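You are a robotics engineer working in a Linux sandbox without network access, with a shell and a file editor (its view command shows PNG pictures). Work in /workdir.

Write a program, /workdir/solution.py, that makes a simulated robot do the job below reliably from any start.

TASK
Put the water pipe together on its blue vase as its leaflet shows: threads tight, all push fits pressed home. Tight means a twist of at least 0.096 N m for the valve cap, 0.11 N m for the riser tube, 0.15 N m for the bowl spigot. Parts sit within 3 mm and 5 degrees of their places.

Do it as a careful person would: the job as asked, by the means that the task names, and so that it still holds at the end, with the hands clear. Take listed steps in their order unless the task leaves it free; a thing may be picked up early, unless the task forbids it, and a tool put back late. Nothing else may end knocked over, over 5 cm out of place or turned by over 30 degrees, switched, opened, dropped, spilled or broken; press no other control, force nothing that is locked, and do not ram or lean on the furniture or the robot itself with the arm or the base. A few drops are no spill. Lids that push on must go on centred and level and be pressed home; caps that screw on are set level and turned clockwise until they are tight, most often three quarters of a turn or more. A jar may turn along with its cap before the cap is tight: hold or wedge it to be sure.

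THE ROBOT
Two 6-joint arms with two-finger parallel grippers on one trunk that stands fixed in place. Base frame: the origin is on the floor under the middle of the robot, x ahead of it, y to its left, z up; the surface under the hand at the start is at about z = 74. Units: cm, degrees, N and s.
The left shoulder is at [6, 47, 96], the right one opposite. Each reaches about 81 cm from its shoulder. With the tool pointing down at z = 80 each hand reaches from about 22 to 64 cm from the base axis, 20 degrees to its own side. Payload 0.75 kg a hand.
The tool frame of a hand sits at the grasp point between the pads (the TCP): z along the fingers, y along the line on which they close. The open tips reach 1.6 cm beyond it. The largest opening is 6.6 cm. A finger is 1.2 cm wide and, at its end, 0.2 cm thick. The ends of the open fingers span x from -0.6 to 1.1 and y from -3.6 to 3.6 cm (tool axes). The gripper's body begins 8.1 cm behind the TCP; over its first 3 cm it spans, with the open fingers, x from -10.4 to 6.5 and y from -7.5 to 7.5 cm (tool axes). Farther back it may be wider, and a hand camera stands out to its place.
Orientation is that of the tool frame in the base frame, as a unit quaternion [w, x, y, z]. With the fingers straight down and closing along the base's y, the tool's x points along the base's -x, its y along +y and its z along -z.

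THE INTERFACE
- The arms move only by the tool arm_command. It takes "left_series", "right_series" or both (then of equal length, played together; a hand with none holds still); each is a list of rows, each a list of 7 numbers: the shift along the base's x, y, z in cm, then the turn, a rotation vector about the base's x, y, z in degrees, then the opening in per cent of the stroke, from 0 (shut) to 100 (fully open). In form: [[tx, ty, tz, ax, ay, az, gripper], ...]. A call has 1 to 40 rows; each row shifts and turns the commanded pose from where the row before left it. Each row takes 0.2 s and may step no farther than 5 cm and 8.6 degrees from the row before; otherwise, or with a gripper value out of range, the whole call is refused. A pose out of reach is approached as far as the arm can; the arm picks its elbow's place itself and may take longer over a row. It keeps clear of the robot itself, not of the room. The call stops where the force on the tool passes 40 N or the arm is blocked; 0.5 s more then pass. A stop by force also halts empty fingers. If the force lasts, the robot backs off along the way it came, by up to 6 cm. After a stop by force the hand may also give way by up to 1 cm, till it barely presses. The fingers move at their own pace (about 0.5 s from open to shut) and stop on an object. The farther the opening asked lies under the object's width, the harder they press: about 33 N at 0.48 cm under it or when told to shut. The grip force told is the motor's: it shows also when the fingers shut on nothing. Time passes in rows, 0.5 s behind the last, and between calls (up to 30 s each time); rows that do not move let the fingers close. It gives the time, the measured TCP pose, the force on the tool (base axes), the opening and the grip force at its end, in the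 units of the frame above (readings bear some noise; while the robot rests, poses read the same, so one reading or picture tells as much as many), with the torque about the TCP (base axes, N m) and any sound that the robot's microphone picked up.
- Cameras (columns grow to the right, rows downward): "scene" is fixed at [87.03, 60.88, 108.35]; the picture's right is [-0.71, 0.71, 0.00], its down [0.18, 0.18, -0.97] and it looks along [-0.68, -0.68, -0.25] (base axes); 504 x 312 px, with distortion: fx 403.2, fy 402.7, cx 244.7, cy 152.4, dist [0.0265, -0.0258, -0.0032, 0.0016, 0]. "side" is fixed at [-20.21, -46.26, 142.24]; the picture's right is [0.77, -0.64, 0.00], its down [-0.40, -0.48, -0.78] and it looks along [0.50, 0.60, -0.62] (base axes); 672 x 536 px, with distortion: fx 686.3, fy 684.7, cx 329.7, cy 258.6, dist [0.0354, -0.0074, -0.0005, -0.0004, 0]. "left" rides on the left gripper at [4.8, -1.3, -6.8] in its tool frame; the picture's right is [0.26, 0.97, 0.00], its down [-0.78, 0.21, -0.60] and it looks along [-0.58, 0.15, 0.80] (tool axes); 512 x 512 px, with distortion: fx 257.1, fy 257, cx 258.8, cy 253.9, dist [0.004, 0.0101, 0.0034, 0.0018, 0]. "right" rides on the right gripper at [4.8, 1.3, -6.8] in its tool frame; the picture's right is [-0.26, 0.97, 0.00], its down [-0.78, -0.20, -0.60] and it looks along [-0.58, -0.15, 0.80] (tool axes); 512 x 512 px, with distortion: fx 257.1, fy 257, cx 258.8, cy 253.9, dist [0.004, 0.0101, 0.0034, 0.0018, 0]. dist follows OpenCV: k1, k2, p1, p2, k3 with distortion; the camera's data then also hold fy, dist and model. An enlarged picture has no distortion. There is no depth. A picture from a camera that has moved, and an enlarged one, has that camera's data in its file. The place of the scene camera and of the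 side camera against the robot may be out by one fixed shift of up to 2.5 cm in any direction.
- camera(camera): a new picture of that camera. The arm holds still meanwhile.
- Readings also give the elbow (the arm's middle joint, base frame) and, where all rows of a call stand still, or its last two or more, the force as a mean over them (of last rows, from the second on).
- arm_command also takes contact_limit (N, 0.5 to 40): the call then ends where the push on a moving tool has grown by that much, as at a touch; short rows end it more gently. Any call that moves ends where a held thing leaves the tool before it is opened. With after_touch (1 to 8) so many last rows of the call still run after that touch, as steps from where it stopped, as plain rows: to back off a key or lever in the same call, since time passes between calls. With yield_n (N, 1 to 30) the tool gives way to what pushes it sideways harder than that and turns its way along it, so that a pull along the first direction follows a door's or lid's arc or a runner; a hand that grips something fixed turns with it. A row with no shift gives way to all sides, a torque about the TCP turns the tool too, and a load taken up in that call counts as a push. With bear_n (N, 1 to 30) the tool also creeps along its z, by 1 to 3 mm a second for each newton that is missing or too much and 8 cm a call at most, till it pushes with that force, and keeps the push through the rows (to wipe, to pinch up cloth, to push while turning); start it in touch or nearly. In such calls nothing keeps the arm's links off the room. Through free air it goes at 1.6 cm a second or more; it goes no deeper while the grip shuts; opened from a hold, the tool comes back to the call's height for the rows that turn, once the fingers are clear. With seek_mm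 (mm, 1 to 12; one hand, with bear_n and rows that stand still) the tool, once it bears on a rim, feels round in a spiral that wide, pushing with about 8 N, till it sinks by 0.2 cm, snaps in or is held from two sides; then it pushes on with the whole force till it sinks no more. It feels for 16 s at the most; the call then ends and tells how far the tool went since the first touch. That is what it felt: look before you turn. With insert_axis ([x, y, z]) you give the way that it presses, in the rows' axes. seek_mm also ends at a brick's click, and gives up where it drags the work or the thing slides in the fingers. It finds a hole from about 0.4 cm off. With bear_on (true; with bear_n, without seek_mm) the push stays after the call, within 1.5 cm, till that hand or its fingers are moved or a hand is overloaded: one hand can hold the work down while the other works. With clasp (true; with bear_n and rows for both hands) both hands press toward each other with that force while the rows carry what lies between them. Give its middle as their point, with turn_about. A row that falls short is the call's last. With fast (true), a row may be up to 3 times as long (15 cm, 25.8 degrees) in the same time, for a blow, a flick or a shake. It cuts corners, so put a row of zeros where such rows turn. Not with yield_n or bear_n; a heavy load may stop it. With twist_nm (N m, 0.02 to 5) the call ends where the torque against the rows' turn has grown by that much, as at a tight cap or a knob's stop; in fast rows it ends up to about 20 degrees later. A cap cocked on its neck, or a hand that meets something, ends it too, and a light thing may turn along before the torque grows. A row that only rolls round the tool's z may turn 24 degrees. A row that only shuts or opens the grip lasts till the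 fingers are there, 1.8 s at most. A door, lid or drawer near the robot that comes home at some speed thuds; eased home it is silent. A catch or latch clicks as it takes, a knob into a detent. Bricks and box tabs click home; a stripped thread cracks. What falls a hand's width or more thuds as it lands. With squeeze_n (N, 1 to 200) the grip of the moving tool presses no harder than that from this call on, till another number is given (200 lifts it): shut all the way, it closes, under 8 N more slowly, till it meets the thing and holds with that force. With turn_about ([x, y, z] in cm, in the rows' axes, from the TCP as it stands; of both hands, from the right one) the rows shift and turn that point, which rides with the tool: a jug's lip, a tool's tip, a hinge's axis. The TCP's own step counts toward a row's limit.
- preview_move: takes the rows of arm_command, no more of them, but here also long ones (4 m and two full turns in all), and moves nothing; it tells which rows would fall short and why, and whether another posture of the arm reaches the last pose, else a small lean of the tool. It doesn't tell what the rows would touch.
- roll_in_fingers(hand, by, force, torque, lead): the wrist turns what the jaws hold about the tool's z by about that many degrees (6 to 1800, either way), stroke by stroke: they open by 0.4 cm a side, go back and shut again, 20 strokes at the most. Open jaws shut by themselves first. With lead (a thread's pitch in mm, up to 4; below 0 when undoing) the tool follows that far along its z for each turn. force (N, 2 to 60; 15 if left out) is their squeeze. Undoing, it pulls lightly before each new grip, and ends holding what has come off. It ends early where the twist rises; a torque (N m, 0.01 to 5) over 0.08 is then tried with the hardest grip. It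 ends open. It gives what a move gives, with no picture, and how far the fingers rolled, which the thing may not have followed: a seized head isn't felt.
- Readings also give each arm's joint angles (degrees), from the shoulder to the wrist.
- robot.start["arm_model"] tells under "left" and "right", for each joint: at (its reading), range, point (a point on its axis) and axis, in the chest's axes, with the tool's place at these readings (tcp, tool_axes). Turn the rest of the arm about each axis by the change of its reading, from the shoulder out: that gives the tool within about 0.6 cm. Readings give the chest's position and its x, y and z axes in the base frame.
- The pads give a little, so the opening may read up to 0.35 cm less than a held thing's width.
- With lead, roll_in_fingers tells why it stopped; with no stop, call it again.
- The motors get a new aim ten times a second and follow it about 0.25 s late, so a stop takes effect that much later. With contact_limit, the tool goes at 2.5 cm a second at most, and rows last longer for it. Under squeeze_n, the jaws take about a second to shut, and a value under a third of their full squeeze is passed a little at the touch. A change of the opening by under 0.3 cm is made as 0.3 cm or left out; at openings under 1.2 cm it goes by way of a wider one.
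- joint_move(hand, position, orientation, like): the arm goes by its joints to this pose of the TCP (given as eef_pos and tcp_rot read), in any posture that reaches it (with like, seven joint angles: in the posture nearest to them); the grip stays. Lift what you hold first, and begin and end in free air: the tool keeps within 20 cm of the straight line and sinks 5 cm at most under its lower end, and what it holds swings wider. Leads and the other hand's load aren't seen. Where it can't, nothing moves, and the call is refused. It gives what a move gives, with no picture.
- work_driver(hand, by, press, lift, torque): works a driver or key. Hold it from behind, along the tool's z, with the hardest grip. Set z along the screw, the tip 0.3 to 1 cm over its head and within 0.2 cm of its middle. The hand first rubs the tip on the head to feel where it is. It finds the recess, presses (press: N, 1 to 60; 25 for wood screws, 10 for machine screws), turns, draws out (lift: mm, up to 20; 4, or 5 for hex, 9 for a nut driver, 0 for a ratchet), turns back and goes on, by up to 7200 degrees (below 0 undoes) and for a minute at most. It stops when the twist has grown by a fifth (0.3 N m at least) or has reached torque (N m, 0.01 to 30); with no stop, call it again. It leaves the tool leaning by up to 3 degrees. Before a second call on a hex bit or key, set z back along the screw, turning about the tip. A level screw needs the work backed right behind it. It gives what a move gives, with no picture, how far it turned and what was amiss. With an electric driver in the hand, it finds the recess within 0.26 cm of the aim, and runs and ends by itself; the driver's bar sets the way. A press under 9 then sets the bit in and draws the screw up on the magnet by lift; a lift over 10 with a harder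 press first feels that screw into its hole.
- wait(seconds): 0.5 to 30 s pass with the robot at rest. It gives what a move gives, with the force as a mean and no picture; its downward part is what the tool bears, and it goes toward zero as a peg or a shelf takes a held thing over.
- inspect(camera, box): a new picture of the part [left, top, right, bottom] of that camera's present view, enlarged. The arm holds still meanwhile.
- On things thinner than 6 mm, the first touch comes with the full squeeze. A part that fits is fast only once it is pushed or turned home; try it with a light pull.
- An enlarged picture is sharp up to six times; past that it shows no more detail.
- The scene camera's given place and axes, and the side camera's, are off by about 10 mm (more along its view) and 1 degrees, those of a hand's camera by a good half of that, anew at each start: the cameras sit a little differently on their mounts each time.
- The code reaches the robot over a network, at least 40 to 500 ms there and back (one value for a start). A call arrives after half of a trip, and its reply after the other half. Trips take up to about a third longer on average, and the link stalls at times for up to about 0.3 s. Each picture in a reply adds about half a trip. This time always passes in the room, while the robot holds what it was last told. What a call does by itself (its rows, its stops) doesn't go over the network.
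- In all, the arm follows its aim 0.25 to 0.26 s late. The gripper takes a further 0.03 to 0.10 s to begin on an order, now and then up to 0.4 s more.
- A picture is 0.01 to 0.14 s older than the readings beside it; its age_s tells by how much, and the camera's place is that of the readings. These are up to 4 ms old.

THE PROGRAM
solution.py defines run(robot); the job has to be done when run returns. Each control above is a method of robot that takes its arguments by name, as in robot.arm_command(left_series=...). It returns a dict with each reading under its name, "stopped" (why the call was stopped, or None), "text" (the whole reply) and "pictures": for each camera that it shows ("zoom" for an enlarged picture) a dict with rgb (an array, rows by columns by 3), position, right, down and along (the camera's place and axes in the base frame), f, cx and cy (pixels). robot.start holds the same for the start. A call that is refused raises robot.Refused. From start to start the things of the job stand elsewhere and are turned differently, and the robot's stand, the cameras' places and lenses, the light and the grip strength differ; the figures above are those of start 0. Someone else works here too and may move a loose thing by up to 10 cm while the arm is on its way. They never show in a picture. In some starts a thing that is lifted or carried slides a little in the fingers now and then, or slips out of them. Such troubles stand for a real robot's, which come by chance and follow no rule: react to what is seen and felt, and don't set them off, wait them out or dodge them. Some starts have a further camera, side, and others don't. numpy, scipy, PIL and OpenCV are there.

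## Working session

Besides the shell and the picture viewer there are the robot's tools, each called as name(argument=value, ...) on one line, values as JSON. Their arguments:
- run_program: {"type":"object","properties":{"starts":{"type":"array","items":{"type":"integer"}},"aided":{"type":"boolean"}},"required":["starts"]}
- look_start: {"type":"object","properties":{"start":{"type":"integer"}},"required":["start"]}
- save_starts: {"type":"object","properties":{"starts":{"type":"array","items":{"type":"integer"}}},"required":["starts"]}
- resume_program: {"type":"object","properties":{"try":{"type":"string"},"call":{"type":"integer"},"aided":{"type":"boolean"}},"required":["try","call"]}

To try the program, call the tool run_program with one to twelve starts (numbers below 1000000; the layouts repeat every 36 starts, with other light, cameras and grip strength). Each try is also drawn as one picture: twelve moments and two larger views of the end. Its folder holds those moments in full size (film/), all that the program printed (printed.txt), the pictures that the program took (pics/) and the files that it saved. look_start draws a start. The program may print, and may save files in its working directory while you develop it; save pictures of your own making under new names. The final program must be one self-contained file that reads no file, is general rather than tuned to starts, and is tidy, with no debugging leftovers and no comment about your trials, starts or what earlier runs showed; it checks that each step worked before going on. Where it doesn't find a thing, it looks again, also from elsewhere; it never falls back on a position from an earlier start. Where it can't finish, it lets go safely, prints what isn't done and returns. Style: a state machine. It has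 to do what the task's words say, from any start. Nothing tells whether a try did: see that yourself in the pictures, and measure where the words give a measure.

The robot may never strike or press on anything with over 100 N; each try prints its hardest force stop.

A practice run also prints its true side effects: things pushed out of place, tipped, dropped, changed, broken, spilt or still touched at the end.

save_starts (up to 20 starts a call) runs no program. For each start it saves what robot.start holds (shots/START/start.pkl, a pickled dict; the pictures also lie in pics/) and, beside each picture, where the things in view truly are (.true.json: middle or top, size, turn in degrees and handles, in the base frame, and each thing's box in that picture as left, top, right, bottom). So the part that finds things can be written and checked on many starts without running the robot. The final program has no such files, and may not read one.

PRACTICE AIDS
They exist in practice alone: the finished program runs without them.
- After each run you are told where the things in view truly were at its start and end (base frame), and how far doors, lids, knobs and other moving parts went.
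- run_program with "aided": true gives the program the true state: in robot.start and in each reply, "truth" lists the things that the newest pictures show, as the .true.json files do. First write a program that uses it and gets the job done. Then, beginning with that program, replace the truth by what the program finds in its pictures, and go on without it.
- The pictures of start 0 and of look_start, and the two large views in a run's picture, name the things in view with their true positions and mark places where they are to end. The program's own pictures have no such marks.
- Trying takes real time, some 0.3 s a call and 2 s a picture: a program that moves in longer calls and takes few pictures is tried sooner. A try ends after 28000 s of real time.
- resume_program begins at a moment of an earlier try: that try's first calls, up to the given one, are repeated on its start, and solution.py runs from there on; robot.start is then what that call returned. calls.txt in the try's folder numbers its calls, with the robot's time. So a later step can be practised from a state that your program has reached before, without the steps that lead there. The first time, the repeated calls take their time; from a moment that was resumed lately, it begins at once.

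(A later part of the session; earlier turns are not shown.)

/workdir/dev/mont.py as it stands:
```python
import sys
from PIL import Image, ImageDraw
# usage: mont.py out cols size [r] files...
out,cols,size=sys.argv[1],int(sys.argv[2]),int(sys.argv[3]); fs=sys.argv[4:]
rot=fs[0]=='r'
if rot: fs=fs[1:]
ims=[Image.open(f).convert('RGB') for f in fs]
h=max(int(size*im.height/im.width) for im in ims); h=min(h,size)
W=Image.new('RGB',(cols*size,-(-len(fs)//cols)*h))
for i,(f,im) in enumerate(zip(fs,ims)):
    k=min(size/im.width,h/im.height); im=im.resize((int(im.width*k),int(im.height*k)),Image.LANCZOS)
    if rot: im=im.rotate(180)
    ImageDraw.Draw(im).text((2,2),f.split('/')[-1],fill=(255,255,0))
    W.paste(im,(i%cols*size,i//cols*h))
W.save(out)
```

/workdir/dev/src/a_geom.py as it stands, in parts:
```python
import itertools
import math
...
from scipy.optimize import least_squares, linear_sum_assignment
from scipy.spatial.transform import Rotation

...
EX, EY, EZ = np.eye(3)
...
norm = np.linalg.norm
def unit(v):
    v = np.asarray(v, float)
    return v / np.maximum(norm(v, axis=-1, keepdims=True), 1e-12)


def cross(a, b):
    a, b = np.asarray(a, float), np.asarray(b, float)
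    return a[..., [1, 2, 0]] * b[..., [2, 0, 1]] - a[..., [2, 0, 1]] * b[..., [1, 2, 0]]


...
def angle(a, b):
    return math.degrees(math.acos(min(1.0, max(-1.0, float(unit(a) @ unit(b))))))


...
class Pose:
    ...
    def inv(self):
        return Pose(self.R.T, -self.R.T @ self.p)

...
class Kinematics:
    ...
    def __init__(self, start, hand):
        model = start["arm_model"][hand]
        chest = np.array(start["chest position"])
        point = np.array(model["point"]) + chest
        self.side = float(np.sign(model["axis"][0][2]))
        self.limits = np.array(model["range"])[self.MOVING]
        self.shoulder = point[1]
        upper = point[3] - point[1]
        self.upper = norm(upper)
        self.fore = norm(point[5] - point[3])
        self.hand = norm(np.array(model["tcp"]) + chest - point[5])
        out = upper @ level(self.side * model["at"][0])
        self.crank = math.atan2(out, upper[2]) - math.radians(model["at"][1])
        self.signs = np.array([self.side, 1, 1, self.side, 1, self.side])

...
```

run_program(starts=[4], aided=true)

```text
start 4: the program ran to its end; ended at 280 s after 195 calls; force stops 0; side effects: none; picture: runs/010_start4/film.png
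truly, at the start (base frame, cm): water pipe vase middle [50.0, -3.3, 79.2], turned 92.0 degrees; valve ball middle [43.5, 15.5, 76.8], turned -90.0 degrees; brass collar middle [35.3, -2.1, 75.3], turned 170.0 degrees; green stem bead middle [27.8, -14.2, 75.5], turned 63.0 degrees; coal dish middle [53.2, -18.2, 74.8], turned -79.0 degrees; coal lid middle [39.5, -18.2, 75.6], turned 166.0 degrees; large white seal middle [32.1, 8.3, 75.2], turned -100.0 degrees; water pipe hub middle [39.3, 23.6, 76.6], turned -172.0 degrees; valve cap middle [28.3, 20.2, 75.0], turned 156.0 degrees; small black seal middle [35.9, -9.5, 74.9], turned -125.0 degrees; hose spigot middle [50.7, 9.1, 74.9], turned 18.0 degrees; riser tube middle [59.3, 5.6, 75.0], turned 142.0 degrees; bowl spigot middle [61.8, -5.3, 75.4], turned 65.0 degrees; orange bowl seal middle [45.7, -29.5, 75.0], turned -173.0 degrees; clay pipe head middle [37.2, -28.3, 76.6], turned 158.0 degrees; oak cap rail middle [45.5, 34.9, 75.3], turned 0.0 degrees
truly, at the end (base frame, cm): water pipe vase middle [50.0, -3.3, 79.2], turned 92.0 degrees; valve ball middle [43.5, 15.5, 76.8], turned -90.0 degrees; brass collar middle [35.3, -2.1, 75.3], turned 170.0 degrees; green stem bead middle [27.8, -14.2, 75.5], turned 63.0 degrees; coal dish middle [53.2, -18.2, 74.8], turned -79.0 degrees; coal lid middle [39.5, -18.2, 75.6], turned 166.0 degrees; large white seal middle [32.1, 8.3, 75.2], turned -100.0 degrees; water pipe hub middle [39.3, 23.6, 76.6], turned -172.0 degrees; valve cap middle [28.3, 20.2, 75.0], turned 156.0 degrees; small black seal middle [35.9, -9.5, 74.9], turned -125.0 degrees; hose spigot middle [50.7, 9.1, 74.9], turned 18.0 degrees; riser tube middle [59.3, 5.6, 75.0], turned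 142.0 degrees; bowl spigot middle [61.8, -5.3, 75.4], turned 65.0 degrees; orange bowl seal middle [45.7, -29.5, 75.0], turned -173.0 degrees; clay pipe head middle [37.2, -28.3, 76.6], turned 158.0 degrees; dome stud middle [28.1, 41.6, 76.8], turned -90.0 degrees
```

```bash
cd /workdir; R=$(ls -d runs/* | tail -1); echo $R; python3 dev/mont.py pics/m2.png 4 500 r $(ls $R/pics/*zoom.png | tail -14 | sed -n '1,4p;6p;8p;10p')  $(ls $R/pics/*zoom.png | sed -n '7p;9,12p')
python3 - <<E
import pickle,numpy as np
np.set_printoptions(precision=2,suppress=True,linewidth=200)
F,G,J=pickle.load(open('$R/more.pkl','rb'))
print([(f[0],f[1]) for f in F])
for j in range(6):
    qc=np.array([x[0][j] for x in J]);q=np.array([x[1][j] for x in J])
    want=qc[1:]-q[:-1]; left=qc[1:]-q[1:]
    o=np.argsort(want); print(j,' '.join(f'{want[i]:.1f}:{left[i]:.2f}' for i in o[::2]))
E
```

```text
runs/010_start4
[('left', 6.6), ('left', 4.59), ('left', 2.61), ('left', 0.99), ('left', 0.0), ('left', 6.57), ('right', 6.6), ('right', 4.59), ('right', 2.61), ('right', 0.99), ('right', 0.0), ('right', 6.6)]
0 -6.5:-0.30 -3.3:-0.57 -2.6:-0.32 -2.3:0.14 -2.1:-0.41 -1.9:-0.25 -1.7:-0.36 -1.3:-0.30 -1.1:-0.42 -0.9:-0.39 -0.8:-0.31 -0.5:-0.19 -0.4:-0.41 -0.3:-0.35 -0.3:-0.29 -0.3:-0.27 -0.2:-0.24 -0.2:-0.08 -0.1:-0.12 -0.0:-0.04 -0.0:-0.01 0.0:0.01 0.0:0.02 0.1:0.09 0.1:0.13 0.1:0.23 0.2:0.20 0.3:0.28 0.4:0.27 0.4:0.44 0.5:0.29 0.6:0.51 0.6:0.25 0.9:0.22 1.1:0.20 1.3:0.55 1.7:0.50 1.8:0.18 2.3:-0.07 4.7:0.51 5.0:0.47
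1 -21.2:-1.24 -2.4:-1.81 -2.4:-1.98 -2.1:-1.82 -2.0:-1.94 -1.7:-1.23 -1.7:-1.69 -1.7:-1.26 -1.6:-1.63 -1.5:-1.24 -1.5:-1.20 -1.5:-1.17 -1.4:-1.28 -1.3:-1.31 -1.3:-1.15 -1.2:-1.12 -1.2:-1.17 -1.2:-1.06 -1.1:-1.12 -1.1:-1.09 -1.0:-1.04 -1.0:-0.95 -0.9:-1.05 -0.9:-0.93 -0.9:-0.89 -0.7:-0.67 -0.6:-0.74 -0.6:-0.62 -0.6:-0.61 -0.6:-0.56 -0.5:-0.49 -0.5:-0.46 -0.3:-0.39 -0.2:-0.53 -0.1:-0.23 -0.1:-0.06 0.0:-0.46 0.2:-0.45 0.3:-0.59 0.9:0.06 2.5:-0.34
2 -4.3:-0.86 -2.9:-0.65 -2.2:-1.11 -2.0:-1.28 -1.7:-1.01 -1.6:-0.93 -1.5:-0.52 -1.5:-0.89 -1.2:-0.58 -1.1:-0.84 -1.0:-1.01 -1.0:-0.66 -0.9:-0.81 -0.8:-0.89 -0.7:-0.64 -0.7:-0.53 -0.6:-0.62 -0.6:-0.56 -0.5:-0.53 -0.5:-0.50 -0.4:-0.11 -0.3:-0.24 -0.3:-0.29 -0.2:-0.22 -0.2:-0.08 -0.1:0.02 -0.1:-0.45 -0.0:0.09 0.0:0.00 0.1:-0.01 0.2:-0.02 0.2:-0.00 0.3:0.15 0.3:-0.26 0.4:-0.14 0.7:0.08 1.0:0.03 1.1:-0.06 1.4:0.03 2.2:0.21 37.7:0.14
3 -5.9:-0.46 -2.8:-0.30 -1.9:-0.38 -1.7:-0.15 -1.5:-0.12 -1.1:-0.13 -1.0:-0.33 -1.0:-0.30 -0.9:-0.07 -0.7:-0.36 -0.6:-0.32 -0.6:-0.29 -0.5:-0.23 -0.5:0.03 -0.4:-0.09 -0.4:-0.27 -0.4:-0.06 -0.3:-0.35 -0.2:-0.22 -0.1:0.05 -0.1:-0.05 -0.0:0.05 0.0:-0.07 0.1:0.05 0.1:0.00 0.1:-0.18 0.2:-0.06 0.3:-0.07 0.4:-0.11 0.4:0.14 0.5:0.12 0.8:0.02 0.8:-0.07 0.9:0.02 1.0:0.12 1.1:0.05 1.1:-0.06 1.4:0.04 2.2:-0.12 2.8:0.04 4.3:0.08
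4 -16.3:-0.30 -2.8:-0.11 -2.4:-0.04 -2.1:-0.18 -2.0:-0.35 -1.6:-0.57 -1.2:-0.42 -1.2:-0.15 -1.1:0.02 -1.1:-0.45 -0.9:-0.51 -0.7:-0.26 -0.6:-0.40 -0.5:-0.27 -0.4:-0.44 -0.4:-0.23 -0.4:-0.30 -0.3:-0.30 -0.2:-0.14 -0.2:-0.12 -0.1:-0.03 -0.1:-0.47 -0.0:-0.10 0.0:0.01 0.1:-0.32 0.1:0.10 0.1:-0.09 0.2:-0.20 0.2:0.13 0.3:0.14 0.4:0.22 0.5:0.20 0.6:-0.05 0.6:0.06 0.6:-0.22 0.8:-0.45 1.1:-0.09 1.4:0.00 1.9:-0.03 3.0:-0.19 4.8:0.14
5 -8.4:-0.40 -3.3:-0.40 -1.9:-0.44 -1.8:-0.43 -1.8:-0.47 -1.0:-0.34 -0.9:-0.23 -0.8:-0.11 -0.7:-0.05 -0.6:-0.25 -0.5:-0.08 -0.4:-0.29 -0.4:-0.36 -0.3:-0.34 -0.2:-0.05 -0.2:0.23 -0.1:-0.15 0.0:0.12 0.0:-0.08 0.1:0.06 0.1:0.07 0.1:-0.01 0.2:0.05 0.2:0.17 0.2:0.09 0.2:0.32 0.4:0.16 0.4:0.19 0.4:0.23 0.5:0.32 0.6:0.08 0.7:0.18 0.7:0.54 0.8:0.19 0.9:0.28 1.1:0.37 1.3:0.54 1.9:0.57 2.0:0.44 2.8:0.75 2.8:0.35
```

View /workdir/pics/m2.png

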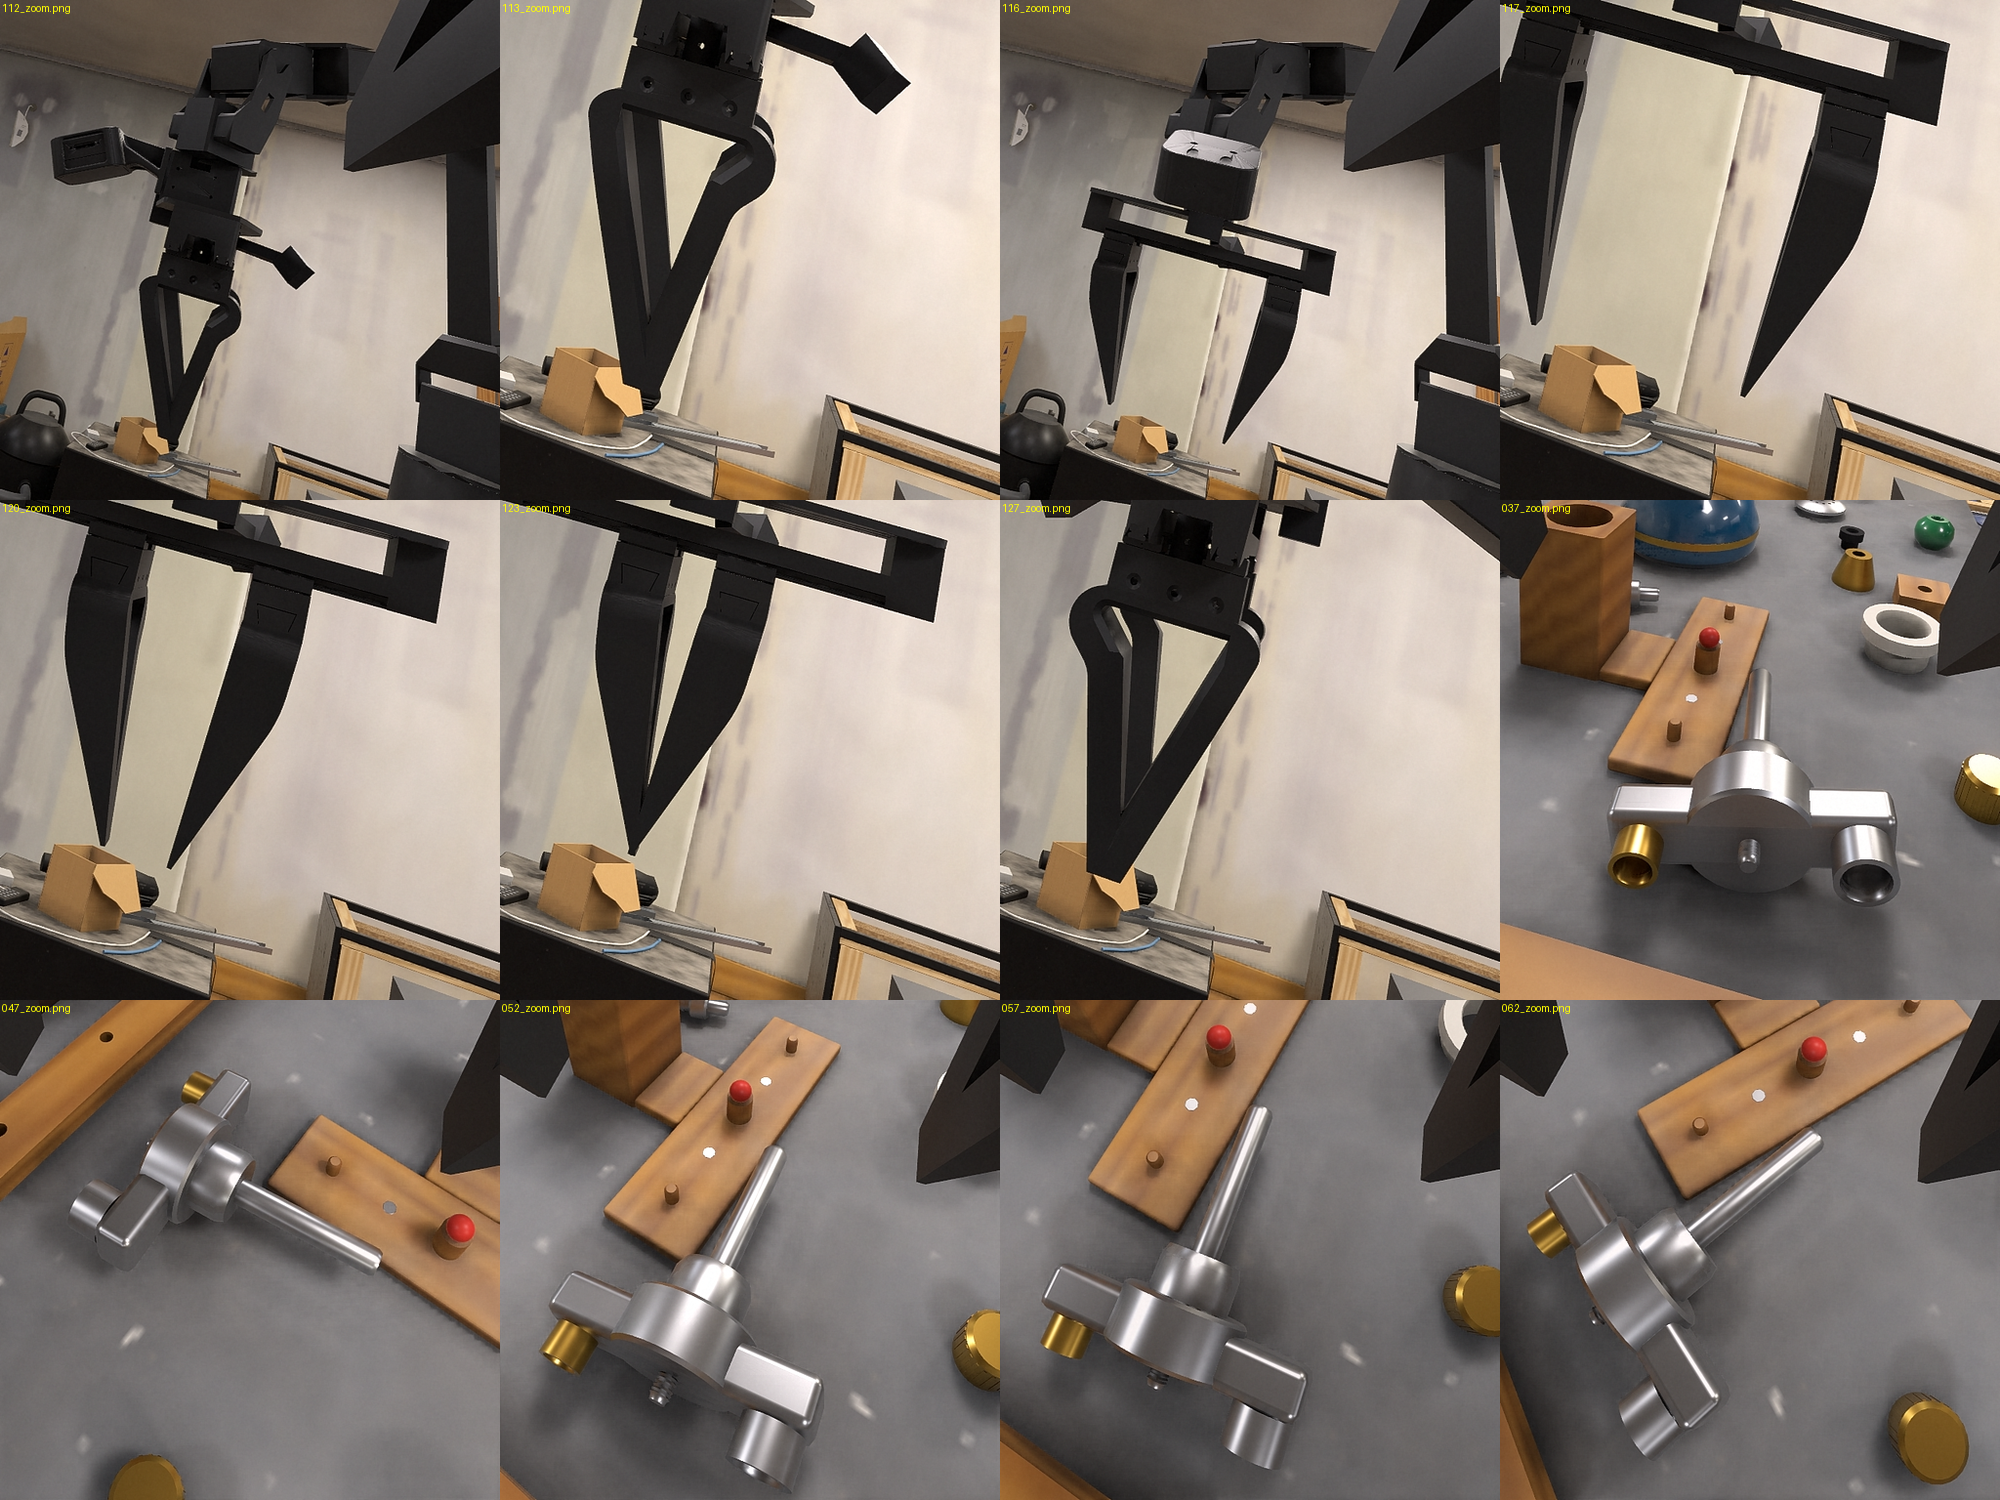

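```bash
cd /workdir
cat > dev/src/b_shapes.py <<'E'


# ---------------------------------------------------------------- solids that the cameras look for

class Lathe:
    """A solid of revolution about z. The profile (r, z) runs out along the foot, up the side and back in."""

    def __init__(self, profile, at=(0, 0), marks=(), crease=28.0):
        self.profile = np.array(profile, float)
        self.at = np.array([at[0], at[1], 0.0])
        self.marks = np.array(marks, float).reshape(-1, 2)
        self.a, self.b = self.profile, np.roll(self.profile, -1, 0)
        along = unit(self.b - self.a)
        self.normal = along[:, ::-1] * [1, -1]
        self.before = np.roll(self.normal, 1, 0)
        self.sharp = (self.normal * self.before).sum(1) < math.cos(math.radians(crease))

    def edges(self, eye, step):
        """Points on rims and flanks: place, tangent, outward direction, and whether they lie on an outline."""
        eye = eye - self.at
        rho, facing = math.hypot(eye[0], eye[1]) + 1e-9, math.atan2(eye[1], eye[0])
        rings = np.vstack([self.a, self.marks])
        outward = np.tile([[0.7, 0.7]], (len(self.marks), 1))
        first, second = np.vstack([self.before, outward]), np.vstack([self.normal, outward])
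        sharp = np.r_[self.sharp, np.ones(len(self.marks), bool)]
        i, share = spread(2 * math.pi * rings[:, 0] / step)
        phi = share * 2 * math.pi
        sight = np.stack([rho * np.cos(phi) - rings[i, 0], eye[2] - rings[i, 1]], 1)
        front, also = (first[i] * sight).sum(1) > 0, (second[i] * sight).sum(1) > 0
        keep = (front != also) | (sharp[i] & front)
        i, phi, outline = i[keep], phi[keep] + facing, (front != also)[keep]
        rims = (revolve(rings[i], phi), np.stack([-np.sin(phi), np.cos(phi), 0 * phi], 1),
                revolve(unit(first[i] + second[i]), phi), outline)
        cosine = (self.a[:, 0] - self.normal[:, 1] * (eye[2] - self.a[:, 1]) / np.maximum(self.normal[:, 0], 1e-6)) / rho
        length = norm(self.b - self.a, axis=1) * ((self.normal[:, 0] > 0.02) & (abs(cosine) < 1))
        i, share = spread(length / step)
        phi = facing + np.r_[np.arccos(cosine[i]), -np.arccos(cosine[i])]
        i, share = np.r_[i, i], np.r_[share, share][:, None]
        flanks = (revolve(self.a[i] + (self.b - self.a)[i] * share, phi), revolve(unit(self.b - self.a)[i], phi),
                  revolve(self.normal[i], phi), np.ones(len(i), bool))
        place, tangent, out, outline = (np.concatenate(pair) for pair in zip(rims, flanks))
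        return place + self.at, tangent, out, outline

    def hides(self, points, eye):
        p = points - self.at
        d = eye - points
        nr, nz = self.normal.T
        u = (self.normal * self.a).sum(1) - p[:, 2:] * nz
        v = -d[:, 2:] * nz
        dd, pd, pp = ((x[:, :2] * y[:, :2]).sum(1)[:, None] for x, y in ((d, d), (p, d), (p, p)))
        A, B, C = nr ** 2 * dd - v * v, nr ** 2 * pd - u * v, nr ** 2 * pp - u * u
        A = np.where(abs(A) < 1e-12, 1e-12, A)
        root = np.sqrt(np.maximum(B * B - A * C, 0))
        hit = np.zeros(len(p), bool)
        run = self.b - self.a
        for t in ((-B - root) / A, (-B + root) / A):
            r = np.sqrt(np.maximum(pp + t * (2 * pd + t * dd), 0)) - self.a[:, 0]
            z = p[:, 2:] + t * d[:, 2:] - self.a[:, 1]
            s = r * run[:, 0] + z * run[:, 1]
            hit |= ((t > 0) & (t < 1) & (s > 0) & (s < (run ** 2).sum(1)) & (abs(r * nr + z * nz) < 1e-4)).any(1)
        return hit

    def surface(self, step):
        i, share = spread(norm(self.b - self.a, axis=1) / step + 0.5)
        rings = self.a[i] + (self.b - self.a)[i] * share[:, None]
        j, share = spread(2 * math.pi * rings[:, 0] / step)
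        return revolve(rings[j], share * 2 * math.pi) + self.at, revolve(self.normal[i][j], share * 2 * math.pi)


class Hull:
    """A convex solid, given by its corners."""

    def __init__(self, corners, crease=50.0):
        hull = ConvexHull(np.array(corners, float))
        self.triangles = hull.points[hull.simplices]
        self.normals = hull.equations[:, :3]
        self.planes = np.unique(hull.equations.round(6), axis=0)
        rows = [(*hull.points[np.delete(hull.simplices[f], k)], self.normals[f], self.normals[g])
                for f, beside in enumerate(hull.neighbors) for k, g in enumerate(beside)
                if g > f and self.normals[f] @ self.normals[g] < 0.9999]
        self.a, self.b, self.first, self.second = np.array(rows).transpose(1, 0, 2)
        self.sharp = (self.first * self.second).sum(1) < math.cos(math.radians(crease))

    def edges(self, eye, step):
        front, also = ((eye - self.a) * self.first).sum(1) > 0, ((eye - self.a) * self.second).sum(1) > 0
        i, share = spread(norm(self.b - self.a, axis=1) / step * ((front != also) | (self.sharp & front)))
        run = (self.b - self.a)[i]
        return self.a[i] + run * share[:, None], unit(run), unit(self.first + self.second)[i], (front != also)[i]

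    def hides(self, points, eye):
        here = points @ self.planes[:, :3].T + self.planes[:, 3]
        change = here - (self.planes[:, :3] @ eye + self.planes[:, 3])
        t = here / np.where(abs(change) < 1e-9, 1e-9, change)
        return np.where(change >= 0, t, 0).max(1, initial=0) < np.where(change < 0, t, 1).min(1, initial=1)

    def surface(self, step):
        low, high = self.triangles.min((0, 1)), self.triangles.max((0, 1))
        grid = np.stack(np.meshgrid(*(np.linspace(a, b, int((b - a) / step) + 2) for a, b in zip(low, high))), -1)
        grid = grid.reshape(-1, 3)
        height = grid @ self.planes[:, :3].T + self.planes[:, 3]
        near = abs(height.max(1)) < 0.45 * step
        normal = self.planes[height.argmax(1)[near], :3]
        return grid[near] - normal * height.max(1)[near, None], normal


def spread(counts):
    """For items cut into about these many pieces: each piece's item, and the share of the item at its middle."""
    counts = np.round(counts).astype(int)
    i = np.repeat(np.arange(len(counts)), counts)
    return i, (np.arange(len(i)) - (np.cumsum(counts) - counts)[i] + 0.5) / counts[i]


def revolve(rz, phi):
    return np.stack([rz[:, 0] * np.cos(phi), rz[:, 0] * np.sin(phi), rz[:, 1]], 1)


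def block(x, y, z, bevel=0.0):
    corners = np.array(list(itertools.product(x, y, z)), float)
    inward = np.sign(corners.mean(0) - corners) * bevel
    return Hull(np.vstack([corners + inward * (1 - axis) for axis in np.eye(3)]) if bevel else corners)


class Shape:
    """A rigid thing made of solids."""

    def __init__(self, *solids):
        self.solids = solids
        self.round = len(solids) == 1 and isinstance(solids[0], Lathe)
        self.samples = {}

    def edges(self, eye, step):
        found = [np.concatenate(x) for x in zip(*(solid.edges(eye, step) for solid in self.solids))]
        seen = ~self.hides(found[0] + 0.02 * found[2], eye)
        return [x[seen] for x in found]

    def hides(self, points, eye):
        return np.any([solid.hides(points, eye) for solid in self.solids], 0)

    def surface(self, step):
        if step not in self.samples:
            self.samples[step] = [np.concatenate(x) for x in zip(*(solid.surface(step) for solid in self.solids))]
        return self.samples[step]

    @functools.cached_property
    def middle(self):
        points = self.surface(0.25)[0]
        return np.array([0, 0, (points[:, 2].min() + points[:, 2].max()) / 2])

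    @functools.cached_property
    def radius(self):
        return norm(self.surface(0.25)[0] - self.middle, axis=1).max()
E
sed -i 's/^import itertools/import functools\nimport itertools/; s/^from scipy.spatial.transform import Rotation/from scipy.spatial import ConvexHull, cKDTree\nfrom scipy.spatial.transform import Rotation/' dev/src/a_geom.py
cat > dev/lib.py <<'E'
import glob,pickle,json,sys,os,time
os.environ.setdefault('OPENBLAS_NUM_THREADS','1')
for _f in sorted(glob.glob('/workdir/dev/src/*.py')): exec(compile(open(_f).read(),_f,'exec'))
np.set_printoptions(precision=2,suppress=True,linewidth=200)
def load_pic(path):
    p=json.load(open(path[:-4]+'.json')); p={k:(np.array(v) if isinstance(v,list) else v) for k,v in p.items()}
    p['rgb']=cv2.imread(path)[...,::-1].copy(); return p
def montage(ims,cols,path,size=None):
    if size: ims=[cv2.resize(i,(size,size*i.shape[0]//i.shape[1]),interpolation=cv2.INTER_AREA) for i in ims]
    h=max(i.shape[0] for i in ims);w=max(i.shape[1] for i in ims)
    W=np.zeros((-(-len(ims)//cols)*h,cols*w,3),np.uint8)
    for k,i in enumerate(ims): W[k//cols*h:k//cols*h+i.shape[0],k%cols*w:k%cols*w+i.shape[1]]=i
    cv2.imwrite(path,W[...,::-1])
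E
cd dev; python3 - <<'E'
from lib import *
D,T,_=pickle.load(open('../runs/008_start15/views.pkl','rb'))
D2,T2,_=pickle.load(open('../runs/010_start4/views.pkl','rb'))
def rect(V,t,uv,span):
    P=V['zoom'];R=np.array([P['right'],P['down'],P['along']]).T;K=np.array([[P['f'],0,P['cx']],[0,P['f'],P['cy']],[0,0,1]])
    d=norm(np.array(t['centre'])-P['position']); z=R@unit(np.linalg.solve(K,[511-uv[0]*512,511-uv[1]*512,1])); x=unit(cross(z,EZ)); y=cross(z,x)
    f=500/span*d; K2=np.array([[f,0,250],[0,f,250],[0,0,1]])
    im=cv2.warpPerspective(P['rgb'],K2@np.array([x,y,z])@R@np.linalg.inv(K),(500,500),flags=cv2.INTER_CUBIC)
    im=(255*(im/255)**.75).astype(np.uint8)
    cv2.putText(im,f"{500/span:.1f}px/cm el {90-angle(z,-EZ):.0f} d {d:.0f}",(5,18),0,.6,(255,255,0),1); return im
o=[]
for i,u,v,span in [(26,124,108,14),(5,122,72,6.25),(8,114,84,4),(16,124,110,5),(22,120,122,10),(23,110,70,4),(28,88,90,5),(31,102,84,5),(34,113,96,14),(37,102,88,6.25),(40,85,86,4),(43,94,76,4),(46,93,78,7)]:
    o.append(rect(D[i],T[D[i]['name']],(u/225,v/225),span))
o.append(rect(D2[8],T2['water pipe hub'],(.45,.4),14))
o.append(rect(D2[6],T2['water pipe hub'],(.5,.62),12.5))
montage(o,4,'../pics/m2.png')
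E
```

```text
(no output)
```

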